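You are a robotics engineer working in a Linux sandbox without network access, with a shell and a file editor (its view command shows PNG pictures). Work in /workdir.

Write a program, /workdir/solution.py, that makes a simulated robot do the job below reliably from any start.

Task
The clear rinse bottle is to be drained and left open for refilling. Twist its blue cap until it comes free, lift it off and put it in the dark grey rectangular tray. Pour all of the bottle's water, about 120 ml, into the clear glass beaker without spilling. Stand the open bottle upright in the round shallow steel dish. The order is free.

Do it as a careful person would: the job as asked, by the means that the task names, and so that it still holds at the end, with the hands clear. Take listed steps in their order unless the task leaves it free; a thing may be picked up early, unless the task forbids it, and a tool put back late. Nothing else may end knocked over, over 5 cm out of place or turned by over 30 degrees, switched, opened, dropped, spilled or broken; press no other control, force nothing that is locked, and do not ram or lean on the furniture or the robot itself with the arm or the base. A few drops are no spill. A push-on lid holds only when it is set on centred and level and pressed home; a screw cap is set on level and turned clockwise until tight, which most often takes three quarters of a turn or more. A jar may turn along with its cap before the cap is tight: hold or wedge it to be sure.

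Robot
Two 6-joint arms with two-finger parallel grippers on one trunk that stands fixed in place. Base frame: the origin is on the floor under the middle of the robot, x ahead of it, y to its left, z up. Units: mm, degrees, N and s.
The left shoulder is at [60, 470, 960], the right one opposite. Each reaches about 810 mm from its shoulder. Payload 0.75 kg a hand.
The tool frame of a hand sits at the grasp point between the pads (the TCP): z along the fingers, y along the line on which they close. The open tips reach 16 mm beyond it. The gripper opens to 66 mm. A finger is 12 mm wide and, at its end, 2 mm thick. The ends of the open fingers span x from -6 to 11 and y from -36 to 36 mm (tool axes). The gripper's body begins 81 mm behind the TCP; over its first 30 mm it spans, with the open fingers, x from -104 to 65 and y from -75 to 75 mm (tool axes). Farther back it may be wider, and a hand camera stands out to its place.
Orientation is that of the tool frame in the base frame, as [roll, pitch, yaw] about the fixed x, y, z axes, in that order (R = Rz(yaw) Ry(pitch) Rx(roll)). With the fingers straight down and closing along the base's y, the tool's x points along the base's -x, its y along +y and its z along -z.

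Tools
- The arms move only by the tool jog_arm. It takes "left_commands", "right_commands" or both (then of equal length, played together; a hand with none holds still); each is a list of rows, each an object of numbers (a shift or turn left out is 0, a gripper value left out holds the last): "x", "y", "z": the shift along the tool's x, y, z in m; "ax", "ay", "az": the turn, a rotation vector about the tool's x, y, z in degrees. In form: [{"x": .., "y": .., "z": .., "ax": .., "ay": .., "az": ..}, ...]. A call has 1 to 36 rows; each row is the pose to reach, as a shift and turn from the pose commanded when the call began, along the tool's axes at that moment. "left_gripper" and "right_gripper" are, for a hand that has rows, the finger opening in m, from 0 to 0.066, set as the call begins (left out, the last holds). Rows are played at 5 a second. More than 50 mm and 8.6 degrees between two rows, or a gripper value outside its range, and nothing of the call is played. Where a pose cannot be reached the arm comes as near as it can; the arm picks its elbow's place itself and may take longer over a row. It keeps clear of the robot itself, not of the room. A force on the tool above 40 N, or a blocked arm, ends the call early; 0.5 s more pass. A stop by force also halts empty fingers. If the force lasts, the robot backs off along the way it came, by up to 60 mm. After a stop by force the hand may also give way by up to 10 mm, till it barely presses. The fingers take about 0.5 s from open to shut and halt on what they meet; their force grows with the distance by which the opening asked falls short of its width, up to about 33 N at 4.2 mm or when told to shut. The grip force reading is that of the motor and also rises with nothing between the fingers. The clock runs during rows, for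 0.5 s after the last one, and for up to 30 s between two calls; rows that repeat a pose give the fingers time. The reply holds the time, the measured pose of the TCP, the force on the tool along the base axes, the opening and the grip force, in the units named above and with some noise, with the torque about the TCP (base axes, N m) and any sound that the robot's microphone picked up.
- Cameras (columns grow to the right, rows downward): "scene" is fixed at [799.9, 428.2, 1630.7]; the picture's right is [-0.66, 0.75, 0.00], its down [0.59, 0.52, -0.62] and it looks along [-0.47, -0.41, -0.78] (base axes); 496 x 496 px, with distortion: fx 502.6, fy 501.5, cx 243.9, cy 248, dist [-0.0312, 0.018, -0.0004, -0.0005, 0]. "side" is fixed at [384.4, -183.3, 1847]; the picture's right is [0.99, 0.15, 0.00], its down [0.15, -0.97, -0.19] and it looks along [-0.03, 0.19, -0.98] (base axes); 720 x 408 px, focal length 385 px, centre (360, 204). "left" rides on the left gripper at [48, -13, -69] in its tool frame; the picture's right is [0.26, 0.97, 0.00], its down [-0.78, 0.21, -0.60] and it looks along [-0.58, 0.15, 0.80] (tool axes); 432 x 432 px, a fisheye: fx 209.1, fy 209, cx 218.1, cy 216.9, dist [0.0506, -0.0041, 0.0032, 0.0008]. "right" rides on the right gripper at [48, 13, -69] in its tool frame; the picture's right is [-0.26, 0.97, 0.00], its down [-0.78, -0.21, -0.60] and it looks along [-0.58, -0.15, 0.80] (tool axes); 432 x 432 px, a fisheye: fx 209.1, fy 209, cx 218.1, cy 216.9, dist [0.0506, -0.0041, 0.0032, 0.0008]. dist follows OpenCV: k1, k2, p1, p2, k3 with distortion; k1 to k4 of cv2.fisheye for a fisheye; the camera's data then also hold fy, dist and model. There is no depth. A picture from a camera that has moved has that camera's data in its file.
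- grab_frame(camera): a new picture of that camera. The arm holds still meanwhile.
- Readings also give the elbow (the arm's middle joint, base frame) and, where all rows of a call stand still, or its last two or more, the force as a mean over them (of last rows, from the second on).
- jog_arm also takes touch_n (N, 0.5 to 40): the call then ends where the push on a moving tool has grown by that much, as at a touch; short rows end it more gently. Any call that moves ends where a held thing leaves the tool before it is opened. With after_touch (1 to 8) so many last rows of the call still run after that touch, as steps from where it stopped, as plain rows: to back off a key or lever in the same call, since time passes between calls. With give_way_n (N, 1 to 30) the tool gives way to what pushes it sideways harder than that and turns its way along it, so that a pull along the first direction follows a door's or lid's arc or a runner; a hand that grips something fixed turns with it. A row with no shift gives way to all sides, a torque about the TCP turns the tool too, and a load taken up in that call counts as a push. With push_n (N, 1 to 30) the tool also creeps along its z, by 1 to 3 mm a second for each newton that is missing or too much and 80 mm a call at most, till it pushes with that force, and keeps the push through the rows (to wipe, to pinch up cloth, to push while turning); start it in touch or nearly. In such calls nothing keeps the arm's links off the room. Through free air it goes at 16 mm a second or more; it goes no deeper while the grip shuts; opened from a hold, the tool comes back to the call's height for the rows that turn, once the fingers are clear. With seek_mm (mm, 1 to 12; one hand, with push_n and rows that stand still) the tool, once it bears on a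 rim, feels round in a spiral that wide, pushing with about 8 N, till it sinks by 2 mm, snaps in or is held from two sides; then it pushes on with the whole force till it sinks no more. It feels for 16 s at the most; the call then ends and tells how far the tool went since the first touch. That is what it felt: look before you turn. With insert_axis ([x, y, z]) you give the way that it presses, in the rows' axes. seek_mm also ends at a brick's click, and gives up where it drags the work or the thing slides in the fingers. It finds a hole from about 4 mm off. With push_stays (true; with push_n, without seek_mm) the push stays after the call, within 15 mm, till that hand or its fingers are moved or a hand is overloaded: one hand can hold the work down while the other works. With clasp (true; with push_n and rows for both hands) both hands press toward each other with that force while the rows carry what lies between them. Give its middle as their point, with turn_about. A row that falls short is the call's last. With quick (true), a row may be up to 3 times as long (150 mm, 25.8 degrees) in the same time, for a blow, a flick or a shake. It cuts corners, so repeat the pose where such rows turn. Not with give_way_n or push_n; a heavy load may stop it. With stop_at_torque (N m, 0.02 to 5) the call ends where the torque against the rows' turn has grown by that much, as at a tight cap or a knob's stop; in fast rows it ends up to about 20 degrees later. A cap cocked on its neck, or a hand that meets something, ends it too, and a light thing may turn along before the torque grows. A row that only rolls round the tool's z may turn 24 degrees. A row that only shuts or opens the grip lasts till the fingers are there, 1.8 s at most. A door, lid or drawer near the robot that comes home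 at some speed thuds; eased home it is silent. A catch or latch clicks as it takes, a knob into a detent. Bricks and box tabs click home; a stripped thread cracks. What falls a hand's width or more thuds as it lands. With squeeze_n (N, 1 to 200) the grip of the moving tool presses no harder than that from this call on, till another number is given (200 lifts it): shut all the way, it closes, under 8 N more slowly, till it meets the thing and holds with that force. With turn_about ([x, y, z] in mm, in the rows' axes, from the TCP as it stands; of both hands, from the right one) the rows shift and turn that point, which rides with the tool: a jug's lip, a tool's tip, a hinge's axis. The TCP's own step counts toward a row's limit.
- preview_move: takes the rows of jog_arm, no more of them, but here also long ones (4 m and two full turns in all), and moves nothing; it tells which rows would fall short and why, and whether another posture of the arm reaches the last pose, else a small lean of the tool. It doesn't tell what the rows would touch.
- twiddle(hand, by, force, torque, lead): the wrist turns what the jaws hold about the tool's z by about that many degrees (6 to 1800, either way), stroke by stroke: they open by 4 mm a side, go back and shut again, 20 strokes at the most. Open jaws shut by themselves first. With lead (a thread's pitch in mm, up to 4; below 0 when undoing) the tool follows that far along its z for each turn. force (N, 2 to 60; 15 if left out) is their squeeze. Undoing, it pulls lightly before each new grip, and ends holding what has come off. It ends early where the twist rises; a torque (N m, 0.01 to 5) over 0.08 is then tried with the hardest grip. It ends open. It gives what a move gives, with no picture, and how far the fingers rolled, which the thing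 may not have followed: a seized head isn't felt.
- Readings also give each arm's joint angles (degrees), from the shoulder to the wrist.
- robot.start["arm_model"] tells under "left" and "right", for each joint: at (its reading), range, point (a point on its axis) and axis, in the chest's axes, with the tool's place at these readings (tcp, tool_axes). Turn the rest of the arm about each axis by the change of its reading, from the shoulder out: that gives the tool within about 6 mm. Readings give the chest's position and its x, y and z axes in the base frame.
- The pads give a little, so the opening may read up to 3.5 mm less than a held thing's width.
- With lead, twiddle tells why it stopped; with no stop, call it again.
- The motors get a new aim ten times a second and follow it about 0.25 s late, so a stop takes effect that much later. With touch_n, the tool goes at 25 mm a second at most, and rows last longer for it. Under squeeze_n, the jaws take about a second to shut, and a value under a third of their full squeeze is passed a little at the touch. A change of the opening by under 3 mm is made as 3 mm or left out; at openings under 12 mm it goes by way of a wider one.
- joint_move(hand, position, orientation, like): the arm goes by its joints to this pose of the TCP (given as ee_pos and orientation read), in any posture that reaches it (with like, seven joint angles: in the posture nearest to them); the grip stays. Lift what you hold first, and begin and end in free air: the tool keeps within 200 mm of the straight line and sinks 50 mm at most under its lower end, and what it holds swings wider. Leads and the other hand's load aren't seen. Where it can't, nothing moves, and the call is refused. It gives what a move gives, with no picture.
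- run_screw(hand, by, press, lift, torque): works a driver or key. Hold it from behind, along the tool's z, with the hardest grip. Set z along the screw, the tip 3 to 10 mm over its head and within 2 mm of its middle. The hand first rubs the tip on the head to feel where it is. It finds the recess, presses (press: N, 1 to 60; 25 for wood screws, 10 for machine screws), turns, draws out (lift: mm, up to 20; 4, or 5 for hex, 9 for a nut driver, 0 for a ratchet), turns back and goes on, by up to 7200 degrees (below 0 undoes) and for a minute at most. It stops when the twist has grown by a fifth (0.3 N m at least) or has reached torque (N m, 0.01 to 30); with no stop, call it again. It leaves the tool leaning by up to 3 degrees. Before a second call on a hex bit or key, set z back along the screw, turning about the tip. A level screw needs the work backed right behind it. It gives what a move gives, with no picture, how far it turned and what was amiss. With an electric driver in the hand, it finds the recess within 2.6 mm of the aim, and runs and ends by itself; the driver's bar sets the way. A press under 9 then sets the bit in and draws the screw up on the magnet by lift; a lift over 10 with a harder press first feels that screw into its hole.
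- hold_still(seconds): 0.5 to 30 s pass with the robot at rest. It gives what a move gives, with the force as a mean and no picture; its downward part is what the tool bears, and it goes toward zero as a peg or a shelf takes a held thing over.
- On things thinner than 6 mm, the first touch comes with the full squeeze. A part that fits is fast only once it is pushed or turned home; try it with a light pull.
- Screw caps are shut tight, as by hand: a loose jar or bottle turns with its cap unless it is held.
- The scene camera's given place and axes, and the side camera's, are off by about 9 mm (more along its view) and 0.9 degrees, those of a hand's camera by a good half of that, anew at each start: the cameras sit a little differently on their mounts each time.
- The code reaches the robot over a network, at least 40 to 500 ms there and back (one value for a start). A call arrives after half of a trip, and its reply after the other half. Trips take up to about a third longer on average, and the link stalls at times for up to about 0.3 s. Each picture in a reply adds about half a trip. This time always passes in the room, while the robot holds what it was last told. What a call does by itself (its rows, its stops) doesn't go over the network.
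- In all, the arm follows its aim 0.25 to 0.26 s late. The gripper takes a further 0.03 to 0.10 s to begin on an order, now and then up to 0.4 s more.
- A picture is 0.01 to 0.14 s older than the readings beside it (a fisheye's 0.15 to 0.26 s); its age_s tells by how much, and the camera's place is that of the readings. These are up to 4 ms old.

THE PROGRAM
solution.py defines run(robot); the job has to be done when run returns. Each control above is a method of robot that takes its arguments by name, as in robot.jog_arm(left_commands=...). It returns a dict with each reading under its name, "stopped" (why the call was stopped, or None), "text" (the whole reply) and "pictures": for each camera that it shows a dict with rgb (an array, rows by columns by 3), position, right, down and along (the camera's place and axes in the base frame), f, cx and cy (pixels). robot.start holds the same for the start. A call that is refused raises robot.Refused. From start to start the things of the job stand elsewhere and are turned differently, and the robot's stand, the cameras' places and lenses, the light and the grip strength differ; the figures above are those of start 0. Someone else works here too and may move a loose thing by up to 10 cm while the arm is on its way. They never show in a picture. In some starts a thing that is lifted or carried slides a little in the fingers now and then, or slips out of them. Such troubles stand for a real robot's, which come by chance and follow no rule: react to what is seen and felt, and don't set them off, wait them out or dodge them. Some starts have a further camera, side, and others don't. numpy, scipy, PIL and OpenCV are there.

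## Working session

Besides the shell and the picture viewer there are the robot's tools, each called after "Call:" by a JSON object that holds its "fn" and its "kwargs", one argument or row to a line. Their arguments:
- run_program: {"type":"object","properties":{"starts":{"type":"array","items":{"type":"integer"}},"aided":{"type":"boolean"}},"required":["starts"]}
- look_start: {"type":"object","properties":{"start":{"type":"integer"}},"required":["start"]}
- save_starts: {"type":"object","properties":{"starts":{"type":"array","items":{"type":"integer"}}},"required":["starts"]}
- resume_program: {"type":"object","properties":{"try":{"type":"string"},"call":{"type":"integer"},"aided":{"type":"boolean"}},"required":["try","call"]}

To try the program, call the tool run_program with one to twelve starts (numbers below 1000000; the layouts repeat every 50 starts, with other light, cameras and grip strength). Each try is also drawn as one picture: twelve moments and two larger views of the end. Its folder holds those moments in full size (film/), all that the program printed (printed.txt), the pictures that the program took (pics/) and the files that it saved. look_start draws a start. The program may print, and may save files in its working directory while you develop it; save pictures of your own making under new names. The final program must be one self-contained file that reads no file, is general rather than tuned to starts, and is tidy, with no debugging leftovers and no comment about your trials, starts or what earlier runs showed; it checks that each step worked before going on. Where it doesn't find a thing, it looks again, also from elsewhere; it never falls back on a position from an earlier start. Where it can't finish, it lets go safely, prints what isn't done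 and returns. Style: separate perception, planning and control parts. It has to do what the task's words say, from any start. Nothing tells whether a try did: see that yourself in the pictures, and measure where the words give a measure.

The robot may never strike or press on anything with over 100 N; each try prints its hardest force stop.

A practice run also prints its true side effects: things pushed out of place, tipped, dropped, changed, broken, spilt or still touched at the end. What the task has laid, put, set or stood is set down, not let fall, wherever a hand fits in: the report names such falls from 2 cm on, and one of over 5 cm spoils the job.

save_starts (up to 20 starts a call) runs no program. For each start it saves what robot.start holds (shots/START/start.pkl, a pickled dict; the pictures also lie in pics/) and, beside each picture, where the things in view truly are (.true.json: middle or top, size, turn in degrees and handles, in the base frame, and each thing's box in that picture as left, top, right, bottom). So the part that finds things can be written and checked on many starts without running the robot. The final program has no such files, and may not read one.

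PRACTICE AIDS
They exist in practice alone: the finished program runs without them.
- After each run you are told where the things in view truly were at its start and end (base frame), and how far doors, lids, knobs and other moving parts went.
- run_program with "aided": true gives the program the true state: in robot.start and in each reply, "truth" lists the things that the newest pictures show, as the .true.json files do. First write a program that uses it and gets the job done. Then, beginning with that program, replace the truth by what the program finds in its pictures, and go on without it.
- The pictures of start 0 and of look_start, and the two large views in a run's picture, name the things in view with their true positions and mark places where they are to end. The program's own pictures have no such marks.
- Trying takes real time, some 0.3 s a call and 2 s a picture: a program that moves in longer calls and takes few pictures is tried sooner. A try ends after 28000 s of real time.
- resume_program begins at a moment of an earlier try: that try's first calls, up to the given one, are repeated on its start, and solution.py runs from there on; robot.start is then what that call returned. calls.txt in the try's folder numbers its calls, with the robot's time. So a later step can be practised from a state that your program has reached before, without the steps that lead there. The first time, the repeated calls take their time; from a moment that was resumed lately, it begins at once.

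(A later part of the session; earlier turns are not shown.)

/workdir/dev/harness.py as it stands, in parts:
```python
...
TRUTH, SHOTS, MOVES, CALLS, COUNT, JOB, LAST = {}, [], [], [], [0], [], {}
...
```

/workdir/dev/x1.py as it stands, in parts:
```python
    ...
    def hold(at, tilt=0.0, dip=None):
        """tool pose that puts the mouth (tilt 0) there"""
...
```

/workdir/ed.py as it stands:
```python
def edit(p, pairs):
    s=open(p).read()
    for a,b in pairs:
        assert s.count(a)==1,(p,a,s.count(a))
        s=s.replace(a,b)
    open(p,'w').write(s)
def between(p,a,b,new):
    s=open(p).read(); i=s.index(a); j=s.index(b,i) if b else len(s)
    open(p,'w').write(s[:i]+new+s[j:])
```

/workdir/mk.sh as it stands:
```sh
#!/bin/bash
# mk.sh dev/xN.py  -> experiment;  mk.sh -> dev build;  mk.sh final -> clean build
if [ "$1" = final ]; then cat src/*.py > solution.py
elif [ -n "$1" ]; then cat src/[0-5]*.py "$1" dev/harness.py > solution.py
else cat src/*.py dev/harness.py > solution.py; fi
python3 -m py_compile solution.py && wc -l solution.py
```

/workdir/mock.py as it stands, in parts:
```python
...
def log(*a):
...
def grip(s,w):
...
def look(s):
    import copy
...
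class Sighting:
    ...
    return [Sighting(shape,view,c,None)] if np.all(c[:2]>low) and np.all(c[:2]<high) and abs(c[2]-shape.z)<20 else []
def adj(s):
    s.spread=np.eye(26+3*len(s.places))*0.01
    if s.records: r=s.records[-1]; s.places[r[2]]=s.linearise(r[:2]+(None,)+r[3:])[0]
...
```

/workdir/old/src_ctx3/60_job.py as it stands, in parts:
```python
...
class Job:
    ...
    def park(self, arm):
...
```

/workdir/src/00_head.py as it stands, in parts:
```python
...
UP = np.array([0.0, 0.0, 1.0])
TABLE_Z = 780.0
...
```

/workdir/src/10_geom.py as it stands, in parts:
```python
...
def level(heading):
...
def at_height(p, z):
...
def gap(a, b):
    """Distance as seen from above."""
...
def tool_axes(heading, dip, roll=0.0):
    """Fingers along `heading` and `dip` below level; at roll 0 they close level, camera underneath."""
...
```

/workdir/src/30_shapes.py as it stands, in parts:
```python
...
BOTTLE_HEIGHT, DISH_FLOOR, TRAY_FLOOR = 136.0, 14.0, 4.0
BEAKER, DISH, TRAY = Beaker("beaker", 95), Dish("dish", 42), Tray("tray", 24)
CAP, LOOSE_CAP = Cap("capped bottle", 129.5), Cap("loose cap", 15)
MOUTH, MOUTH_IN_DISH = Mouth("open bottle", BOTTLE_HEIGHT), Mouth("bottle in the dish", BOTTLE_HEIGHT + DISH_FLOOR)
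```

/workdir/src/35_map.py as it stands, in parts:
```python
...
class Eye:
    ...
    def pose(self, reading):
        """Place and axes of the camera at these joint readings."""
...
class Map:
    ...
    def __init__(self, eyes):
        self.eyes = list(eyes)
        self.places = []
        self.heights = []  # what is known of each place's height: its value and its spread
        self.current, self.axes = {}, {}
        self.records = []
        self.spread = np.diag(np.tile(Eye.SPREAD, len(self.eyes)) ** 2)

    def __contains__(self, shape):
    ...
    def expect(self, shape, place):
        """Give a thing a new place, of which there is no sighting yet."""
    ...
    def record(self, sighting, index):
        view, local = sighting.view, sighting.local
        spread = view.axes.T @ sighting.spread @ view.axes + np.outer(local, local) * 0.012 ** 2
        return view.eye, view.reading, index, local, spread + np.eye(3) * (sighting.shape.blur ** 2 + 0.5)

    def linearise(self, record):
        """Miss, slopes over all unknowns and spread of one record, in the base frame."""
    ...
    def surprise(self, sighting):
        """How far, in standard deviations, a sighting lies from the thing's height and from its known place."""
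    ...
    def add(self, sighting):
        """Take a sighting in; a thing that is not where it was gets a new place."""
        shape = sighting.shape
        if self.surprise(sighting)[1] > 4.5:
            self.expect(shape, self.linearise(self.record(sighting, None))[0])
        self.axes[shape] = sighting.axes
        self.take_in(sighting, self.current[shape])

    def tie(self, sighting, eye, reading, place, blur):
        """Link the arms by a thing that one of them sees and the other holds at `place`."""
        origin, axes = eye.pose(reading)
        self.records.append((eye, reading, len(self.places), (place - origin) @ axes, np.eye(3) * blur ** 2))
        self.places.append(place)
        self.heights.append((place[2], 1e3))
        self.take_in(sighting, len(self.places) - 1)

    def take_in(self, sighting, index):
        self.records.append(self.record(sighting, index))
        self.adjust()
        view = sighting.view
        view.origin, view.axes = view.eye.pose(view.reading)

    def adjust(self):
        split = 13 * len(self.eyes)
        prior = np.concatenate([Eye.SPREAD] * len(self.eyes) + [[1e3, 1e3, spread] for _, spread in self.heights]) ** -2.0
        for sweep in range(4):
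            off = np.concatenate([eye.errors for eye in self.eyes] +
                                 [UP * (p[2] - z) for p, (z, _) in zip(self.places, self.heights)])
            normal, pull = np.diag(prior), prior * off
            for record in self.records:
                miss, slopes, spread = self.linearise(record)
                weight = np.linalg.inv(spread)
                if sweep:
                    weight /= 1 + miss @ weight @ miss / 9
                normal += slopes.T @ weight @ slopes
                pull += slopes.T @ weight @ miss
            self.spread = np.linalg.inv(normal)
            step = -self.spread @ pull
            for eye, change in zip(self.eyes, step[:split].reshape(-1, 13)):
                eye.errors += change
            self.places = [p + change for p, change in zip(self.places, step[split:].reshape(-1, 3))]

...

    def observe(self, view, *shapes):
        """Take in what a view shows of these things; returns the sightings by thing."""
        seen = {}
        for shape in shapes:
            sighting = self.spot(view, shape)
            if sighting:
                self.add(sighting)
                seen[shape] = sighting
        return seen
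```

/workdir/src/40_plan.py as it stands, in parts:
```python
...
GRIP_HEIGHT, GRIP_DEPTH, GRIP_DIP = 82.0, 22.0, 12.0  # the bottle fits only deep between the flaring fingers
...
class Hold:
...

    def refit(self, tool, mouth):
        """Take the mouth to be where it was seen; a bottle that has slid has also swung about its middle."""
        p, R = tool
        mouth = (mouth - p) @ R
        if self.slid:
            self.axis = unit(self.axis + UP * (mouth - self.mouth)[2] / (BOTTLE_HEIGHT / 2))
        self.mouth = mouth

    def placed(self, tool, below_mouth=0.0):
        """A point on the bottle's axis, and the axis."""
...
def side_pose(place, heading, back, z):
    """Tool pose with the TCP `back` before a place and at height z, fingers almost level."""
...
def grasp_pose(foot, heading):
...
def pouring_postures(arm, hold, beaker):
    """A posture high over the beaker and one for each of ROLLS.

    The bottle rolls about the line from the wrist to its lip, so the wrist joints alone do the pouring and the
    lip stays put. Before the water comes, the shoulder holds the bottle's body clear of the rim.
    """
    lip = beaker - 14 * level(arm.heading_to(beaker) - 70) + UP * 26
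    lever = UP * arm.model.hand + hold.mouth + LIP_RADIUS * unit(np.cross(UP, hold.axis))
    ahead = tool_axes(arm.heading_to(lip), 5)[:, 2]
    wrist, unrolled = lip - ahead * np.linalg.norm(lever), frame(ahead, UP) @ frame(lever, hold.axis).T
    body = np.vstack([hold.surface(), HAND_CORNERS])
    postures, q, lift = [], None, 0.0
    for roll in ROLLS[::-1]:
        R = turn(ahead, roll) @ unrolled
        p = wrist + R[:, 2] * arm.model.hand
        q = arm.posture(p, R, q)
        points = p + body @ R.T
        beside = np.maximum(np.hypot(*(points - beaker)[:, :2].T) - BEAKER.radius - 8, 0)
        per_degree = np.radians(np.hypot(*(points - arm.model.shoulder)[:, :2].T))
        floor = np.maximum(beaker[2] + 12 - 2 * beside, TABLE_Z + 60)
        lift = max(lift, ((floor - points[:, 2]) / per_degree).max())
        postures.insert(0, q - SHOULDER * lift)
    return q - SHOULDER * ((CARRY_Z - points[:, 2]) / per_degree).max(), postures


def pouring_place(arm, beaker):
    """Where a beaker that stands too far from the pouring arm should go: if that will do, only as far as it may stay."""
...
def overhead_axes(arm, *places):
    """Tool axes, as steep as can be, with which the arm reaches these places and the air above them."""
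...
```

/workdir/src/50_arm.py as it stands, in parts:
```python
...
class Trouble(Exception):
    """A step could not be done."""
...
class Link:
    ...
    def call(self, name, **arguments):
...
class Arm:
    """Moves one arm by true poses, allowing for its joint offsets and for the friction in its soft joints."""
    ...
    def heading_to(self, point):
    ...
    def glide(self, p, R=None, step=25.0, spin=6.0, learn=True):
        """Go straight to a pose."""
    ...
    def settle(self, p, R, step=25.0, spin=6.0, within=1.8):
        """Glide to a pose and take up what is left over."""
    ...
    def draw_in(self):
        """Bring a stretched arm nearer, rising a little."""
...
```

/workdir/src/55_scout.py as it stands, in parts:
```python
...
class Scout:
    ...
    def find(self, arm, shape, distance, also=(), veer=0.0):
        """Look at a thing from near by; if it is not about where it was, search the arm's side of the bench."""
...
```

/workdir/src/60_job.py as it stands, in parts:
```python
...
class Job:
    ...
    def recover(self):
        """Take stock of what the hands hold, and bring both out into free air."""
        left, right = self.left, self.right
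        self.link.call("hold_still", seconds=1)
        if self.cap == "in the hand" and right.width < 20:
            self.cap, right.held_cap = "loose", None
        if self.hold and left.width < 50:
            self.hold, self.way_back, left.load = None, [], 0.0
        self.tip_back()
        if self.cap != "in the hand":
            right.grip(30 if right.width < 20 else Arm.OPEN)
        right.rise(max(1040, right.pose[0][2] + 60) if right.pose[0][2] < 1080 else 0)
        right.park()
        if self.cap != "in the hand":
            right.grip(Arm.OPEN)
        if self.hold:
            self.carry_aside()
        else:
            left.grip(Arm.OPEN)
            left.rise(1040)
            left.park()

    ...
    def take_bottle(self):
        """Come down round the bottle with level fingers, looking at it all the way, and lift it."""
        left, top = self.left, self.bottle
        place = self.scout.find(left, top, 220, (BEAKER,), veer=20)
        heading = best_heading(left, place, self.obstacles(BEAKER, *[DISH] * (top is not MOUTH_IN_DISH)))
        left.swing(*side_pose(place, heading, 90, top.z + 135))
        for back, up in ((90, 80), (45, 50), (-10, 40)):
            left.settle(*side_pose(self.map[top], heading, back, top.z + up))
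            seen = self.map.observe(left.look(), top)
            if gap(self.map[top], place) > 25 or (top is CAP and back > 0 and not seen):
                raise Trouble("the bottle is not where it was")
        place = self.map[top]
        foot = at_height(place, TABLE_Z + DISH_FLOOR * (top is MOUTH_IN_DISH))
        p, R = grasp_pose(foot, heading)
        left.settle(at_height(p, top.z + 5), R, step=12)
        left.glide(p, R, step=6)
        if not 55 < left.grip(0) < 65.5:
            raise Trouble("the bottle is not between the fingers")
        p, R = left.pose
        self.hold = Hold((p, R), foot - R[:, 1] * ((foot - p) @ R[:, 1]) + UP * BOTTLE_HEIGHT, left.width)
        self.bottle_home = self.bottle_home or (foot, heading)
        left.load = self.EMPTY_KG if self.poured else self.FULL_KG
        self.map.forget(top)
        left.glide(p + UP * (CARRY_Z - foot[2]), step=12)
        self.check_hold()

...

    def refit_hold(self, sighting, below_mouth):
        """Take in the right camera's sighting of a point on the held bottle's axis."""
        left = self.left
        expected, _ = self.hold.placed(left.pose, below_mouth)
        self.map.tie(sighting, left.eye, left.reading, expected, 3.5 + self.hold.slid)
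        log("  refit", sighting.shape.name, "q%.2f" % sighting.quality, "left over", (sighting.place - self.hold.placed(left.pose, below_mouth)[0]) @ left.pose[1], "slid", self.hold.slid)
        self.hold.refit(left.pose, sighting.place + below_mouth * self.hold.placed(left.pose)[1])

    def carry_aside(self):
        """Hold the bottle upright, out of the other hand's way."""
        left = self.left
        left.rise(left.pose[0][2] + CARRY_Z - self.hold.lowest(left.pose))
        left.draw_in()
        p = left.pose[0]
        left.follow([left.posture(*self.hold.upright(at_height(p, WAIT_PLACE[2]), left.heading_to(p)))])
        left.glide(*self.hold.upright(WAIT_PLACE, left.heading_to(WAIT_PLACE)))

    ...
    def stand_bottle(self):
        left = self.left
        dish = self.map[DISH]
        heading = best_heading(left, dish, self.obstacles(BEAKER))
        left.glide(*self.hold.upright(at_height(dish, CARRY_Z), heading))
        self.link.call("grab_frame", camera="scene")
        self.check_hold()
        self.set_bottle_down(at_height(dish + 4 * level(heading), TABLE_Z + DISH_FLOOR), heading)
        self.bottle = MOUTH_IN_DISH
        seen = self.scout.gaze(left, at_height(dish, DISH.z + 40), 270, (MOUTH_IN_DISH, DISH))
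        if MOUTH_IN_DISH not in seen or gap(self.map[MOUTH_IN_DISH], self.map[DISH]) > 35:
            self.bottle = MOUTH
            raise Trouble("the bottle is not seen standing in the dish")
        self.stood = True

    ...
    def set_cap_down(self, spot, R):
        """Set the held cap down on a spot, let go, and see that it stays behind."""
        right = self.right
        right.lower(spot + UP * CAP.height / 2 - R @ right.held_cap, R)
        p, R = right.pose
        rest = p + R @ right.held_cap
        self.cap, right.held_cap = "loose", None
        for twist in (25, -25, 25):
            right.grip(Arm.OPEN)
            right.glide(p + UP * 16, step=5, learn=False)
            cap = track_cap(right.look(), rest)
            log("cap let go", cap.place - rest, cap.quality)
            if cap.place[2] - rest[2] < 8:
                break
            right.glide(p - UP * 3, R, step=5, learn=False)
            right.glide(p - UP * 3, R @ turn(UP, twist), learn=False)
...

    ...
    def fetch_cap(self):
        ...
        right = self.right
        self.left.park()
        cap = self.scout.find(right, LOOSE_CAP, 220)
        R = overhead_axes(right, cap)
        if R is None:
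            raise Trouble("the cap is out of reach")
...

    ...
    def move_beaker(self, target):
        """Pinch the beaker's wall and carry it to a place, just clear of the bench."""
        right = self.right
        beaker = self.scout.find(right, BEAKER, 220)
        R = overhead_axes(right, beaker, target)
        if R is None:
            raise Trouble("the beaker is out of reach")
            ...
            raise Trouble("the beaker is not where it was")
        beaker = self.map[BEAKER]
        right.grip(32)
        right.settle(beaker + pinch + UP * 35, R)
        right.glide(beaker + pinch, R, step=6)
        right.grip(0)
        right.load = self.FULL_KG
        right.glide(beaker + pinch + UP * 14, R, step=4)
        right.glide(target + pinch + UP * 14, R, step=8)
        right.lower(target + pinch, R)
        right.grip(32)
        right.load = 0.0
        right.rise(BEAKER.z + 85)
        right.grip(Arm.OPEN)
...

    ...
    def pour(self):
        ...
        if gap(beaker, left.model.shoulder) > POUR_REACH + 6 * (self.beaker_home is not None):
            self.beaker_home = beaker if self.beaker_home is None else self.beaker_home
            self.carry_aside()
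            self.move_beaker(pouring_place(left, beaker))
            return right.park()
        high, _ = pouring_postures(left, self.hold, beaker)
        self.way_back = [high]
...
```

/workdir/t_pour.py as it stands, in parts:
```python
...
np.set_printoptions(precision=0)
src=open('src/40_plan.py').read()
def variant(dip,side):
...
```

View /workdir/view/a.png

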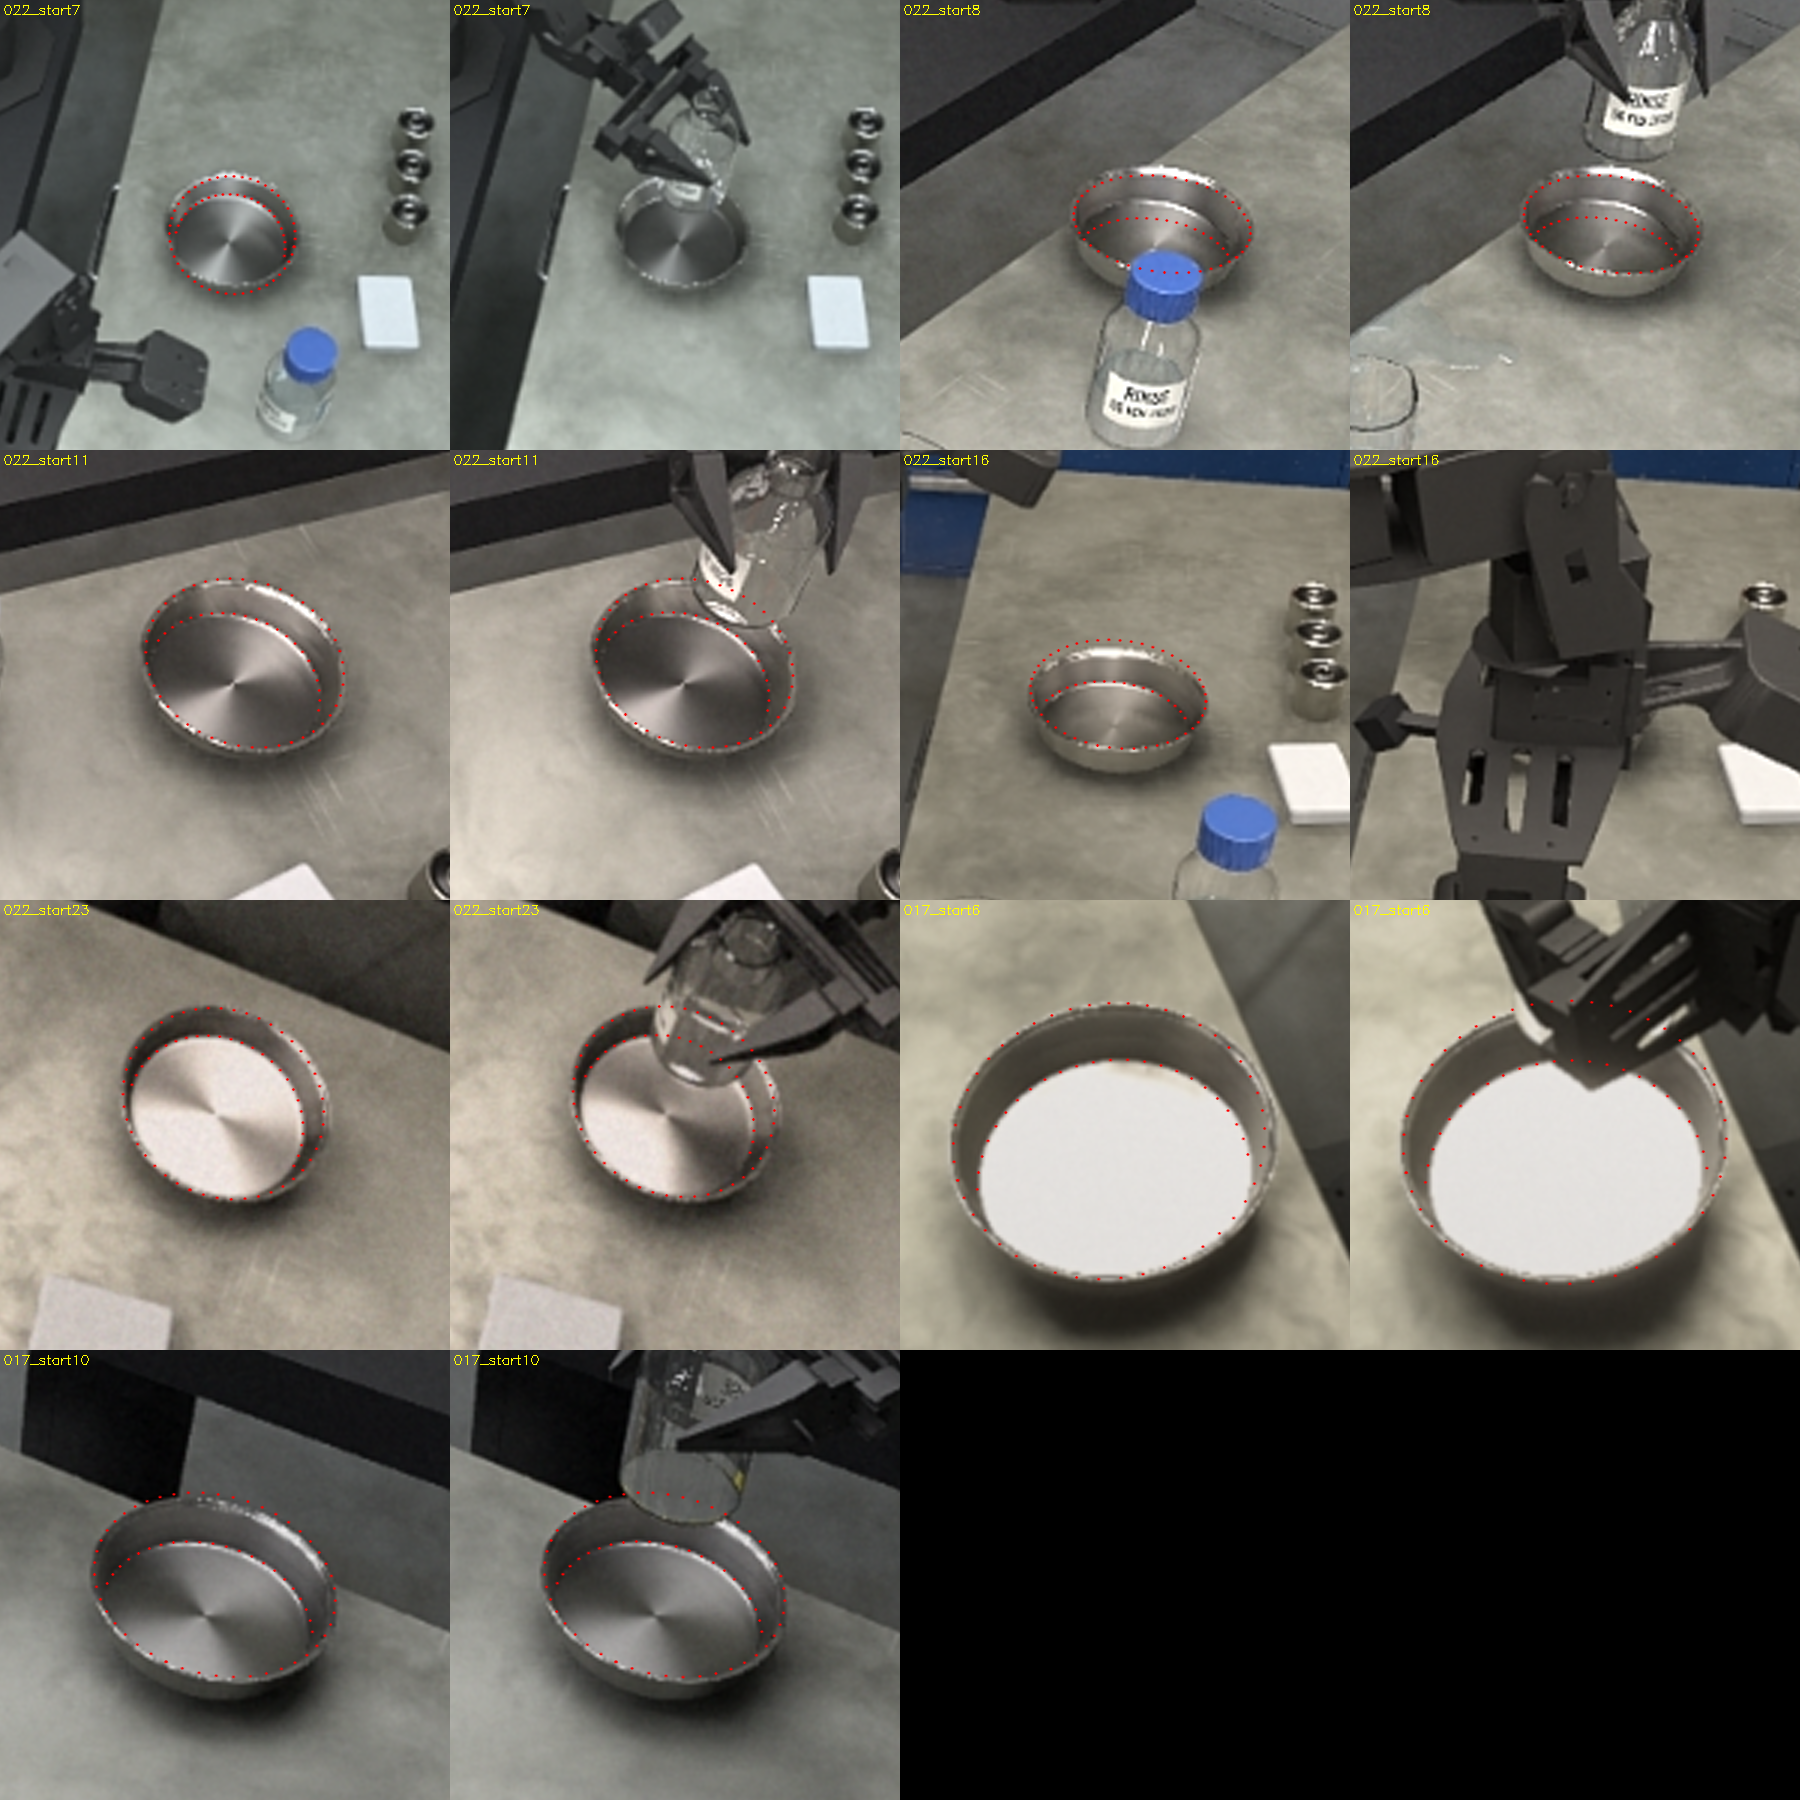

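```bash
cd /workdir && cp -r src old/src_ctx6a && python3 - <<'E'
from ed import *
edit('src/35_map.py',[
("        self.records = []\n","        self.records = []\n        self.ties = set()  # places that link the two arms, and so are never doubted\n"),
("(sighting.shape.blur ** 2 + 0.5)","(sighting.shape.blur ** 2 + 1.2)"),
("""        shape = sighting.shape
        if self.surprise(sighting)[1] > 4.5:
            self.expect(shape, self.linearise(self.record(sighting, None))[0])
""","""        shape, seen = sighting.shape, self.linearise(self.record(sighting, None))[0]
        if shape not in self or self.surprise(sighting)[1] > (4.5 if gap(seen, self[shape]) > 20 else 7.5):
            self.expect(shape, seen)
"""),
("                if sweep:\n","                if sweep and record[2] not in self.ties:\n"),
])
between('src/35_map.py','    def tie(','    def take_in','''    def tie(self, sighting, eye, reading, place, blur):
        """Link the arms by a thing that one sees and the other holds at `place`, give or take `blur` along its tool's axes.

        Returns the place that suits both best.
        """
        origin, axes = eye.pose(reading)
        to_camera, index = eye.mount[1].T, len(self.places)
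        self.records.append((eye, reading, index, (place - origin) @ axes, to_camera @ np.diag(blur ** 2) @ to_camera.T))
        self.places.append(place)
        self.heights.append((place[2], 1e3))
        self.ties.add(index)
        self.take_in(sighting, index)
        return self.places[index]

''')
edit('src/35_map.py',[("    def observe(self","""    def confirms(self, view, shape):
        \"\"\"Whether a close view, which may show only a part of a thing, has it still in its place.\"\"\"
        seen = Sighting(shape, view, self[shape], self.axes[shape], (12, 8, 5, 3))
        log("  confirm", shape.name, seen.place - self[shape], "q%.2f shown%.2f" % (seen.quality, seen.shown))
        return seen.shown < 0.25 or (seen.quality > 0.4 and gap(seen.place, self[shape]) < 12)

    def observe(self""")])
edit('src/40_plan.py',[
("""    def refit(self, tool, mouth):
        \"\"\"Take the mouth to be where it was seen; a bottle that has slid has also swung about its middle.\"\"\"
        p, R = tool
        mouth = (mouth - p) @ R
""","""    def blur(self):
        \"\"\"How well the bottle's place is known along the tool's axes; the fingers keep it centred between them.\"\"\"
        return np.array([3.0 + self.slid, 1.5, 3.0 + self.slid])

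    def refit(self, tool, mouth):
        \"\"\"Take the mouth to be where it was seen; a bottle that has slid has also swung about its middle.\"\"\"
        p, R = tool
        mouth = (mouth - p) @ R * [1, 0, 1]
"""),
("beaker - 14 * level(arm.heading_to(beaker) - 70)","beaker - 14 * level(arm.heading_to(beaker) - 52)"),
("tool_axes(arm.heading_to(lip), 5)","tool_axes(arm.heading_to(lip), 16)"),
("- BEAKER.radius - 8, 0)","- BEAKER.radius - 11, 0)"),
])
between('src/60_job.py','    def refit_hold','    def carry_aside','''    def refit_hold(self, sighting, below_mouth):
        """Take in the right camera's sighting of a point on the held bottle's axis."""
        left = self.left
        expected, axis = self.hold.placed(left.pose, below_mouth)
        miss = sighting.place - expected
        place = self.map.tie(sighting, left.eye, left.reading, expected, self.hold.blur())
        self.hold.refit(left.pose, place + below_mouth * axis)
        log("  refit", sighting.shape.name, "q%.2f" % sighting.quality, "miss", miss @ left.pose[1], "left over", (sighting.place - self.hold.placed(left.pose, below_mouth)[0]) @ left.pose[1], "mouth", self.hold.mouth, "slid %.1f" % self.hold.slid)

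''')
edit('src/60_job.py',[
("""        for back, up in ((90, 80), (45, 50), (-10, 40)):
            left.settle(*side_pose(self.map[top], heading, back, top.z + up))
            seen = self.map.observe(left.look(), top)
            if gap(self.map[top], place) > 25 or (top is CAP and back > 0 and not seen):
                raise Trouble("the bottle is not where it was")
        place = self.map[top]
        foot = at_height(place, TABLE_Z + DISH_FLOOR * (top is MOUTH_IN_DISH))
        p, R = grasp_pose(foot, heading)
        left.settle(at_height(p, top.z + 5), R, step=12)
        left.glide(p, R, step=6)
""","""        for back, up in ((90, 80), (45, 50), (-10, 40), (-GRIP_DEPTH, 5)):
            left.settle(*side_pose(self.map[top], heading, back, top.z + up), step=25 if back > 0 else 12)
            view = left.look()
            there = self.map.observe(view, top) if back > 0 else {}
            if gap(self.map[top], place) > 25 or (top is CAP and not there and not self.map.confirms(view, top)):
                raise Trouble("the bottle is not where it was")
        foot = at_height(self.map[top], TABLE_Z + DISH_FLOOR * (top is MOUTH_IN_DISH))
        left.glide(*grasp_pose(foot, heading), step=6)
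"""),
("""        right.grip(32)
        right.settle(beaker + pinch + UP * 35, R)
        right.glide(beaker + pinch, R, step=6)
        right.grip(0)
        right.load = self.FULL_KG
""","""        right.settle(beaker + pinch + UP * 35, R)
        if not self.map.confirms(right.look(), BEAKER):
            raise Trouble("the beaker is not where it was")
        right.grip(32)
        right.glide(beaker + pinch, R, step=6)
        if not 0.8 < right.grip(0) < 12:
            raise Trouble("the beaker's wall is not between the fingers")
        self.beaker_home = beaker if self.beaker_home is None else self.beaker_home
        right.load = self.FULL_KG
"""),
("""            self.beaker_home = beaker if self.beaker_home is None else self.beaker_home
            self.carry_aside()
            self.move_beaker(pouring_place(left, beaker))
            return right.park()
""","""            self.carry_aside()
            if gap(self.scout.find(right, BEAKER, 220), beaker) < 15:
                self.move_beaker(pouring_place(left, self.map[BEAKER]))
            return right.park()
"""),
("""        beaker = self.scout.find(right, BEAKER, 220)
        R = overhead_axes(right, beaker, target)
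""","""        beaker = self.map[BEAKER]
        R = overhead_axes(right, beaker, target)
"""),
("""            self.left.park()
            self.move_beaker(self.beaker_home)
""","""            self.left.park()
            self.scout.find(self.right, BEAKER, 220)
            self.move_beaker(self.beaker_home)
"""),
("""        self.link.call("grab_frame", camera="scene")
""",""),
("""        p, R = right.pose
        rest = p + R @ right.held_cap
""","""        self.map.confirms(right.look(), TRAY)
        p, R = right.pose
        rest = p + R @ right.held_cap
"""),
])
E
sed -i 's/^def adj(s):/def adj(s):/' mock.py; (python3 mock.py $(seq 0 24) > /tmp/m1.txt 2>&1 & python3 mock.py $(seq 25 49) > /tmp/m2.txt 2>&1; wait); cat /tmp/m1.txt /tmp/m2.txt | cut -c1-400 | head -30; ./mk.sh
```

```text
6 ok 83 29 {'retract': (38, 'move_beaker', 'r:pour>move_beaker>find>gaze>turn_to>swing318')} [] 0 
17 ok 81 29 {'retract': (37, 'move_beaker', 'r:pour>move_beaker>find>gaze>turn_to>swing318')} [] 0 
29 ok 83 29 {'retract': (39, 'move_beaker', 'r:pour>move_beaker>find>gaze>turn_to>swing318')} [] 0 
38 ok 94 33 {'retract': (40, 'move_beaker', 'r:return_beaker>move_beaker>find>gaze>turn_to>swing318')} [] 0 
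1631 solution.py
```

```bash
cd /workdir && python3 - <<'E'
from ed import *
edit('src/60_job.py',[("""        right.grip(Arm.OPEN)
        self.map.expect(BEAKER, target)
""","""        right.grip(Arm.OPEN)
        right.draw_in()
        self.map.expect(BEAKER, target)
""")])
E
./mk.sh; cat > sm.sh <<'E'
#!/bin/bash
# sm.sh RUNPREFIX : short summary of each try
for d in runs/$1_start*; do echo "== ${d#runs/}"; grep "${2:-PRINT\|CRASH\|END\|LIP.* tilt \(6[5-9]\|9[0-9]\|13\)\|TRUTH.*table.*table\|confirm}" $d/log.txt | grep -v "Done:\|w [0-9.]* [23]\.[0-9]$" | sed 's/  */ /g' | cut -c1-${3:-130} | head -${4:-16}; done
E
chmod +x sm.sh
```

```text
1632 solution.py
```

Call:
{"fn": "run_program", "kwargs": {
  "starts": [8,16,12,13,14,15,17,18],
  "aided": true
}}

```text
start 8: the program ran to its end; ended at 553 s after 259 calls; force stops 0; side effects: none; picture: runs/023_start8/film.png
truly, at the start (base frame, mm): lab bottle middle [505.0, 18.0, 848.0], turned 37.0 degrees; cap middle [505.0, 18.0, 909.0], turned 37.0 degrees; cap tray top [471.0, -419.0, 784.0], turned 66.0 degrees; lab beaker middle [471.0, -213.0, 827.0], turned -109.0 degrees; nut dish top [403.0, 192.0, 794.0], turned -166.0 degrees; steel parts dish middle [403.0, 192.0, 801.0], turned -166.0 degrees; cap tray middle [471.0, -419.0, 792.0], turned 66.0 degrees
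truly, at the end (base frame, mm): lab bottle middle [408.0, 185.0, 862.0], turned 42.0 degrees; cap middle [473.0, -420.0, 797.0], turned -8.0 degrees; cap tray top [471.0, -419.0, 784.0], turned 66.0 degrees; lab beaker middle [466.0, -218.0, 827.0], turned -92.0 degrees; nut dish top [403.0, 192.0, 794.0], turned -166.0 degrees; steel parts dish middle [403.0, 192.0, 801.0], turned -166.0 degrees; cap tray middle [471.0, -419.0, 792.0], turned 66.0 degrees; nut driver middle [630.0, -300.0, 795.0], turned -82.0 degrees; suspension bush middle [650.0, 310.0, 800.0], turned -90.0 degrees; suspension bush middle [650.0, 375.0, 800.0], turned -90.0 degrees; felt wiping block middle [640.0, 190.0, 789.0], turned -80.0 degrees; suspension bush middle [650.0, 440.0, 800.0], turned -90.0 degrees; right bench drawer middle [479.0, -300.0, 673.0], slid to 0.0 (shut 0.0, open 340.0); left bench drawer middle [479.0, 300.0, 673.0], slid to 0.0 (shut 0.0, open 340.0)
truly, parts that move: right bench drawer slides from 0 (shut) to 340 (open) mm: 0 at the start, 0 to 0 on the way, 0 at the end; left bench drawer slides from 0 (shut) to 340 (open) mm: 0 at the start, 0 to 0 on the way, 0 at the end; scan button slides from 0 (shut) to 3 (open) mm: -0 at the start, -0 to -0 on the way, -0 at the end
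take_bottle: the left arm was stopped in row 6 (left hand): the held thing left the tool
take_bottle: the bottle is not where it was
take_bottle: the bottle is not where it was
take_bottle: the bottle is not where it was
Done: the cap is in the tray, the water in the beaker and the open bottle in the dish.

start 16: the program ran to its end; ended at 323 s after 145 calls; force stops 0; side effects: none; picture: runs/023_start16/film.png
truly, at the start (base frame, mm): lab bottle middle [507.0, -30.0, 848.0], turned -75.0 degrees; cap middle [507.0, -30.0, 909.0], turned -75.0 degrees; cap tray top [366.0, -304.0, 784.0], turned -165.0 degrees; lab beaker middle [346.0, -114.0, 827.0], turned -38.0 degrees; nut dish top [426.0, 241.0, 794.0], turned -170.0 degrees; cap tray middle [366.0, -304.0, 792.0], turned -165.0 degrees; steel parts dish middle [426.0, 241.0, 801.0], turned -170.0 degrees
truly, at the end (base frame, mm): lab bottle middle [416.0, 241.0, 862.0], turned -58.0 degrees; cap middle [364.0, -304.0, 797.0], turned -87.0 degrees; cap tray top [366.0, -304.0, 784.0], turned -165.0 degrees; lab beaker middle [346.0, -114.0, 827.0], turned -38.0 degrees; nut dish top [426.0, 241.0, 794.0], turned -170.0 degrees; steel parts dish middle [426.0, 241.0, 801.0], turned -170.0 degrees; cap tray middle [366.0, -304.0, 792.0], turned -165.0 degrees; suspension bush middle [600.0, 310.0, 800.0], turned -90.0 degrees; felt wiping block middle [590.0, 190.0, 789.0], turned -80.0 degrees; suspension bush middle [600.0, 375.0, 800.0], turned -90.0 degrees; nut driver middle [580.0, -300.0, 795.0], turned -82.0 degrees; suspension bush middle [600.0, 440.0, 800.0], turned -90.0 degrees; left bench drawer middle [429.0, 300.0, 673.0], slid to 0.0 (shut 0.0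, open 340.0); parts scale tare button middle [744.0, 305.0, 799.0], slid to -0.0 (shut 0.0, open 2.0); right bench drawer middle [429.0, -300.0, 673.0], slid to 0.0 (shut 0.0, open 340.0); torch middle [710.0, -300.0, 802.0], turned -96.0 degrees
truly, parts that move: right bench drawer slides from 0 (shut) to 340 (open) mm: 0 at the start, 0 to 0 on the way, 0 at the end; scan button slides from 0 (shut) to 3 (open) mm: -0 at the start, -0 to -0 on the way, -0 at the end; left bench drawer slides from 0 (shut) to 340 (open) mm: 0 at the start, 0 to 0 on the way, 0 at the end; parts scale tare button slides from 0 (shut) to 2 (open) mm: -0 at the start, -0 to -0 on the way, -0 at the end
take_bottle: the bottle is not where it was
Done: the cap is in the tray, the water in the beaker and the open bottle in the dish.

start 12: the program ran to its end; ended at 315 s after 130 calls; force stops 0; side effects: none; picture: runs/023_start12/film.png
truly, at the start (base frame, mm): lab bottle middle [373.0, 116.0, 848.0], turned 129.0 degrees; cap middle [373.0, 116.0, 909.0], turned 129.0 degrees; cap tray top [443.0, -282.0, 784.0], turned -90.0 degrees; lab beaker middle [355.0, -110.0, 827.0], turned -18.0 degrees; nut dish top [428.0, 374.0, 794.0], turned -135.0 degrees; steel parts dish middle [428.0, 374.0, 801.0], turned -135.0 degrees; cap tray middle [443.0, -282.0, 792.0], turned -90.0 degrees; felt wiping block middle [590.0, 240.0, 789.0], turned -80.0 degrees
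truly, at the end (base frame, mm): lab bottle middle [427.0, 372.0, 862.0], turned 139.0 degrees; cap middle [444.0, -282.0, 797.0], turned 117.0 degrees; cap tray top [443.0, -282.0, 784.0], turned -90.0 degrees; lab beaker middle [355.0, -110.0, 827.0], turned -18.0 degrees; nut dish top [428.0, 374.0, 794.0], turned -135.0 degrees; steel parts dish middle [428.0, 374.0, 801.0], turned -135.0 degrees; suspension bush middle [600.0, 360.0, 800.0], turned -90.0 degrees; suspension bush middle [600.0, 425.0, 800.0], turned -90.0 degrees; cap tray middle [443.0, -282.0, 792.0], turned -90.0 degrees; suspension bush middle [600.0, 490.0, 800.0], turned -90.0 degrees; felt wiping block middle [590.0, 240.0, 789.0], turned -80.0 degrees; nut driver middle [580.0, -250.0, 795.0], turned -82.0 degrees; left bench drawer middle [429.0, 350.0, 673.0], slid to 0.0 (shut 0.0, open 340.0); parts scale tare button middle [744.0, 355.0, 799.0], slid to -0.0 (shut 0.0, open 2.0); barcode scanner middle [610.0, -520.0, 798.0], turned -90.0 degrees; press lever middle [772.0, 605.0, 1139.0], turned to -0.0 degrees (shut 0.0, open 110.0)
truly, parts that move: scan button slides from 0 (shut) to 3 (open) mm: -0 at the start, -0 to -0 on the way, -0 at the end; right bench drawer slides from 0 (shut) to 340 (open) mm: 0 at the start, 0 to 0 on the way, 0 at the end; left bench drawer slides from 0 (shut) to 340 (open) mm: 0 at the start, 0 to 0 on the way, 0 at the end; parts scale tare button slides from 0 (shut) to 2 (open) mm: -0 at the start, -0 to -0 on the way, -0 at the end; press ram slides from 0 (shut) to 58 (open) mm: -0 at the start, -0 to -0 on the way, -0 at the end; press lever turns from 0 (shut) to 110 (open) degrees: -0 at the start, -0 to -0 on the way, -0 at the end
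Done: the cap is in the tray, the water in the beaker and the open bottle in the dish.

start 13: the program ran to its end; ended at 284 s after 122 calls; force stops 0; side effects: none; picture: runs/023_start13/film.png
truly, at the start (base frame, mm): lab bottle middle [382.0, 103.0, 848.0], turned -119.0 degrees; cap middle [382.0, 103.0, 909.0], turned -119.0 degrees; cap tray top [328.0, -382.0, 784.0], turned 88.0 degrees; lab beaker middle [395.0, -22.0, 827.0], turned -45.0 degrees; nut dish top [310.0, 270.0, 794.0], turned -100.0 degrees; steel parts dish middle [310.0, 270.0, 801.0], turned -100.0 degrees; cap tray middle [328.0, -382.0, 792.0], turned 88.0 degrees; nut driver middle [530.0, -250.0, 795.0], turned -82.0 degrees; index card middle [560.0, -30.0, 781.0], turned -87.0 degrees; felt wiping block middle [540.0, 240.0, 789.0], turned -80.0 degrees; right bench drawer middle [379.0, -250.0, 673.0], slid to 0.0 (shut 0.0, open 340.0)
truly, at the end (base frame, mm): lab bottle middle [303.0, 269.0, 862.0], turned -147.0 degrees; cap middle [326.0, -381.0, 797.0], turned -136.0 degrees; cap tray top [328.0, -382.0, 784.0], turned 88.0 degrees; lab beaker middle [395.0, -22.0, 827.0], turned -45.0 degrees; nut dish top [310.0, 270.0, 794.0], turned -100.0 degrees; steel parts dish middle [310.0, 270.0, 801.0], turned -100.0 degrees; cap tray middle [328.0, -382.0, 792.0], turned 88.0 degrees; nut driver middle [530.0, -250.0, 795.0], turned -82.0 degrees; felt wiping block middle [540.0, 240.0, 789.0], turned -80.0 degrees; suspension bush middle [550.0, 360.0, 800.0], turned -90.0 degrees; suspension bush middle [550.0, 425.0, 800.0], turned -90.0 degrees; scan button middle [560.0, -545.0, 819.0], slid to -0.0 (shut 0.0, open 3.0); torch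 middle [660.0, -250.0, 802.0], turned -96.0 degrees; left bench drawer middle [379.0, 350.0, 673.0], slid to 0.0 (shut 0.0, open 340.0); barcode scanner middle [560.0, -520.0, 798.0], turned -90.0 degrees; suspension bush middle [550.0, 490.0, 800.0], turned -90.0 degrees
truly, parts that move: right bench drawer slides from 0 (shut) to 340 (open) mm: 0 at the start, 0 to 0 on the way, 0 at the end; scan button slides from 0 (shut) to 3 (open) mm: -0 at the start, -0 to -0 on the way, -0 at the end; parts scale tare button slides from 0 (shut) to 2 (open) mm: -0 at the start, -0 to -0 on the way, -0 at the end; left bench drawer slides from 0 (shut) to 340 (open) mm: 0 at the start, 0 to 0 on the way, 0 at the end
Done: the cap is in the tray, the water in the beaker and the open bottle in the dish.

start 14: the program ran to its end; ended at 195 s after 114 calls; force stops 0; side effects: none; picture: runs/023_start14/film.png
truly, at the start (base frame, mm): lab bottle middle [513.0, 10.0, 848.0], turned 14.0 degrees; cap middle [513.0, 10.0, 909.0], turned 14.0 degrees; cap tray top [369.0, -324.0, 784.0], turned -121.0 degrees; lab beaker middle [426.0, -129.0, 827.0], turned 98.0 degrees; nut dish top [400.0, 331.0, 794.0], turned 70.0 degrees; cap tray middle [369.0, -324.0, 792.0], turned -121.0 degrees; steel parts dish middle [400.0, 331.0, 801.0], turned 70.0 degrees; nut driver middle [580.0, -250.0, 795.0], turned -82.0 degrees; right bench drawer middle [429.0, -250.0, 673.0], slid to 0.0 (shut 0.0, open 340.0); index card middle [610.0, -30.0, 781.0], turned -87.0 degrees
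truly, at the end (base frame, mm): lab bottle middle [513.0, 10.0, 848.0], turned 14.0 degrees; cap middle [513.0, 10.0, 909.0], turned 14.0 degrees; cap tray top [369.0, -324.0, 784.0], turned -121.0 degrees; lab beaker middle [426.0, -129.0, 827.0], turned 98.0 degrees; nut dish top [400.0, 331.0, 794.0], turned 70.0 degrees; steel parts dish middle [400.0, 331.0, 801.0], turned 70.0 degrees; cap tray middle [369.0, -324.0, 792.0], turned -121.0 degrees; suspension bush middle [600.0, 360.0, 800.0], turned -90.0 degrees; felt wiping block middle [590.0, 240.0, 789.0], turned -80.0 degrees; nut driver middle [580.0, -250.0, 795.0], turned -82.0 degrees; suspension bush middle [600.0, 425.0, 800.0], turned -90.0 degrees; scan button middle [610.0, -545.0, 819.0], slid to -0.0 (shut 0.0, open 3.0); barcode scanner middle [610.0, -519.0, 798.0], turned -90.0 degrees; right bench drawer middle [429.0, -250.0, 673.0], slid to 0.0 (shut 0.0, open 340.0); torch middle [710.0, -250.0, 802.0], turned -96.0 degrees
truly, parts that move: right bench drawer slides from 0 (shut) to 340 (open) mm: 0 at the start, 0 to 0 on the way, 0 at the end; scan button slides from 0 (shut) to 3 (open) mm: -0 at the start, -0 to -0 on the way, -0 at the end; left bench drawer slides from 0 (shut) to 340 (open) mm: 0 at the start, 0 to 0 on the way, 0 at the end
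take_bottle: the bottle is not where it was
take_bottle: the bottle is not where it was
take_bottle: the bottle is not where it was
take_bottle: the bottle is not where it was
take_bottle: the bottle is not where it was
Not done: put the cap in the tray; pour the water into the beaker; stand the open bottle i

start 15: the program ran to its end; ended at 403 s after 183 calls; force stops 0; side effects: none; picture: runs/023_start15/film.png
truly, at the start (base frame, mm): lab bottle middle [357.0, 102.0, 848.0], turned -81.0 degrees; cap middle [357.0, 102.0, 909.0], turned -81.0 degrees; cap tray top [390.0, -251.0, 784.0], turned -163.0 degrees; lab beaker middle [397.0, -46.0, 827.0], turned 127.0 degrees; nut dish top [388.0, 395.0, 794.0], turned 147.0 degrees; steel parts dish middle [388.0, 395.0, 801.0], turned 147.0 degrees; felt wiping block middle [590.0, 240.0, 789.0], turned -80.0 degrees; suspension bush middle [600.0, 360.0, 800.0], turned -90.0 degrees; cap tray middle [390.0, -251.0, 792.0], turned -163.0 degrees; suspension bush middle [600.0, 425.0, 800.0], turned -90.0 degrees; suspension bush middle [600.0, 490.0, 800.0], turned -90.0 degrees; left bench drawer middle [429.0, 350.0, 673.0], slid to 0.0 (shut 0.0, open 340.0); index card middle [610.0, -30.0, 781.0], turned -87.0 degrees
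truly, at the end (base frame, mm): lab bottle middle [386.0, 395.0, 862.0], turned -84.0 degrees; cap middle [391.0, -249.0, 797.0], turned -74.0 degrees; cap tray top [390.0, -251.0, 784.0], turned -163.0 degrees; lab beaker middle [397.0, -46.0, 827.0], turned 127.0 degrees; nut dish top [388.0, 395.0, 794.0], turned 147.0 degrees; steel parts dish middle [388.0, 395.0, 801.0], turned 147.0 degrees; cap tray middle [390.0, -251.0, 792.0], turned -163.0 degrees; suspension bush middle [600.0, 425.0, 800.0], turned -90.0 degrees; suspension bush middle [600.0, 360.0, 800.0], turned -90.0 degrees; suspension bush middle [600.0, 490.0, 800.0], turned -90.0 degrees; nut driver middle [580.0, -250.0, 795.0], turned -82.0 degrees; felt wiping block middle [590.0, 240.0, 789.0], turned -80.0 degrees; left bench drawer middle [429.0, 350.0, 673.0], slid to 0.0 (shut 0.0, open 340.0); scan button middle [610.0, -545.0, 819.0], slid to -0.0 (shut 0.0, open 3.0); barcode scanner middle [610.0, -520.0, 798.0], turned -90.0 degrees; torch middle [710.0, -250.0, 802.0], turned -96.0 degrees
truly, parts that move: left bench drawer slides from 0 (shut) to 340 (open) mm: 0 at the start, 0 to 0 on the way, 0 at the end; scan button slides from 0 (shut) to 3 (open) mm: -0 at the start, -0 to -0 on the way, -0 at the end; right bench drawer slides from 0 (shut) to 340 (open) mm: 0 at the start, 0 to 0 on the way, 0 at the end; parts scale tare button slides from 0 (shut) to 2 (open) mm: -0 at the start, -0 to -0 on the way, -0 at the end
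take_bottle: the bottle is not where it was
take_bottle: the bottle is not where it was
take_bottle: the bottle is not where it was
Done: the cap is in the tray, the water in the beaker and the open bottle in the dish.

start 17: the program ran to its end; ended at 422 s after 189 calls; force stops 0; side effects: none; picture: runs/023_start17/film.png
truly, at the start (base frame, mm): lab bottle middle [401.0, -4.0, 848.0], turned 136.0 degrees; cap middle [401.0, -4.0, 909.0], turned 136.0 degrees; cap tray top [441.0, -413.0, 784.0], turned 23.0 degrees; lab beaker middle [533.0, -54.0, 827.0], turned 156.0 degrees; nut dish top [393.0, 324.0, 794.0], turned -27.0 degrees; steel parts dish middle [393.0, 324.0, 801.0], turned -27.0 degrees; cap tray middle [441.0, -413.0, 792.0], turned 23.0 degrees; nut driver middle [630.0, -250.0, 795.0], turned -82.0 degrees
truly, at the end (base frame, mm): lab bottle middle [395.0, 323.0, 862.0], turned 142.0 degrees; cap middle [442.0, -415.0, 797.0], turned 110.0 degrees; cap tray top [441.0, -413.0, 784.0], turned 23.0 degrees; lab beaker middle [515.0, -35.0, 827.0], turned 161.0 degrees; nut dish top [393.0, 324.0, 794.0], turned -27.0 degrees; steel parts dish middle [393.0, 324.0, 801.0], turned -27.0 degrees; cap tray middle [441.0, -413.0, 792.0], turned 23.0 degrees; suspension bush middle [650.0, 360.0, 800.0], turned -90.0 degrees; felt wiping block middle [640.0, 240.0, 789.0], turned -80.0 degrees; suspension bush middle [650.0, 425.0, 800.0], turned -90.0 degrees; nut driver middle [630.0, -250.0, 795.0], turned -82.0 degrees; left bench drawer middle [479.0, 350.0, 673.0], slid to 0.0 (shut 0.0, open 340.0); suspension bush middle [650.0, 490.0, 800.0], turned -90.0 degrees; scan button middle [660.0,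 -545.0, 819.0], slid to -0.0 (shut 0.0, open 3.0); right bench drawer middle [479.0, -250.0, 673.0], slid to 0.0 (shut 0.0, open 340.0); barcode scanner middle [660.0, -520.0, 798.0], turned -90.0 degrees
truly, parts that move: right bench drawer slides from 0 (shut) to 340 (open) mm: 0 at the start, 0 to 0 on the way, 0 at the end; scan button slides from 0 (shut) to 3 (open) mm: -0 at the start, -0 to -0 on the way, -0 at the end; left bench drawer slides from 0 (shut) to 340 (open) mm: 0 at the start, 0 to 0 on the way, 0 at the end; parts scale tare button slides from 0 (shut) to 2 (open) mm: -0 at the start, -0 to -0 on the way, -0 at the end
take_bottle: the bottle is not where it was
take_bottle: the bottle is not where it was
Done: the cap is in the tray, the water in the beaker and the open bottle in the dish.

start 18: the program ran to its end; ended at 186 s after 114 calls; force stops 0; side effects: none; picture: runs/023_start18/film.png
truly, at the start (base frame, mm): lab bottle middle [418.0, -39.0, 848.0], turned 136.0 degrees; cap middle [418.0, -39.0, 909.0], turned 136.0 degrees; cap tray top [468.0, -445.0, 784.0], turned -111.0 degrees; lab beaker middle [407.0, -163.0, 827.0], turned 52.0 degrees; nut dish top [389.0, 114.0, 794.0], turned 92.0 degrees; steel parts dish middle [389.0, 114.0, 801.0], turned 92.0 degrees; cap tray middle [468.0, -445.0, 792.0], turned -111.0 degrees; nut driver middle [630.0, -300.0, 795.0], turned -82.0 degrees; right bench drawer middle [479.0, -300.0, 673.0], slid to 0.0 (shut 0.0, open 340.0)
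truly, at the end (base frame, mm): lab bottle middle [418.0, -39.0, 848.0], turned 136.0 degrees; cap middle [418.0, -39.0, 909.0], turned 136.0 degrees; cap tray top [468.0, -445.0, 784.0], turned -111.0 degrees; lab beaker middle [407.0, -163.0, 827.0], turned 52.0 degrees; nut dish top [389.0, 114.0, 794.0], turned 92.0 degrees; cap tray middle [468.0, -445.0, 792.0], turned -111.0 degrees; steel parts dish middle [389.0, 114.0, 801.0], turned 92.0 degrees; suspension bush middle [650.0, 310.0, 800.0], turned -90.0 degrees; nut driver middle [630.0, -300.0, 795.0], turned -82.0 degrees; suspension bush middle [650.0, 375.0, 800.0], turned -90.0 degrees; felt wiping block middle [640.0, 190.0, 789.0], turned -80.0 degrees; suspension bush middle [650.0, 440.0, 800.0], turned -90.0 degrees; left bench drawer middle [479.0, 300.0, 673.0], slid to 0.0 (shut 0.0, open 340.0); right bench drawer middle [479.0, -300.0, 673.0], slid to 0.0 (shut 0.0, open 340.0)
truly, parts that move: right bench drawer slides from 0 (shut) to 340 (open) mm: 0 at the start, 0 to 0 on the way, 0 at the end; left bench drawer slides from 0 (shut) to 340 (open) mm: 0 at the start, 0 to 0 on the way, 0 at the end; scan button slides from 0 (shut) to 3 (open) mm: -0 at the start, -0 to -0 on the way, -0 at the end
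take_bottle: the bottle is not where it was
take_bottle: the bottle is not where it was
take_bottle: the bottle is not where it was
take_bottle: the bottle is not where it was
take_bottle: the bottle is not where it was
Not done: put the cap in the tray; pour the water into the beaker; stand the open bottle i
```

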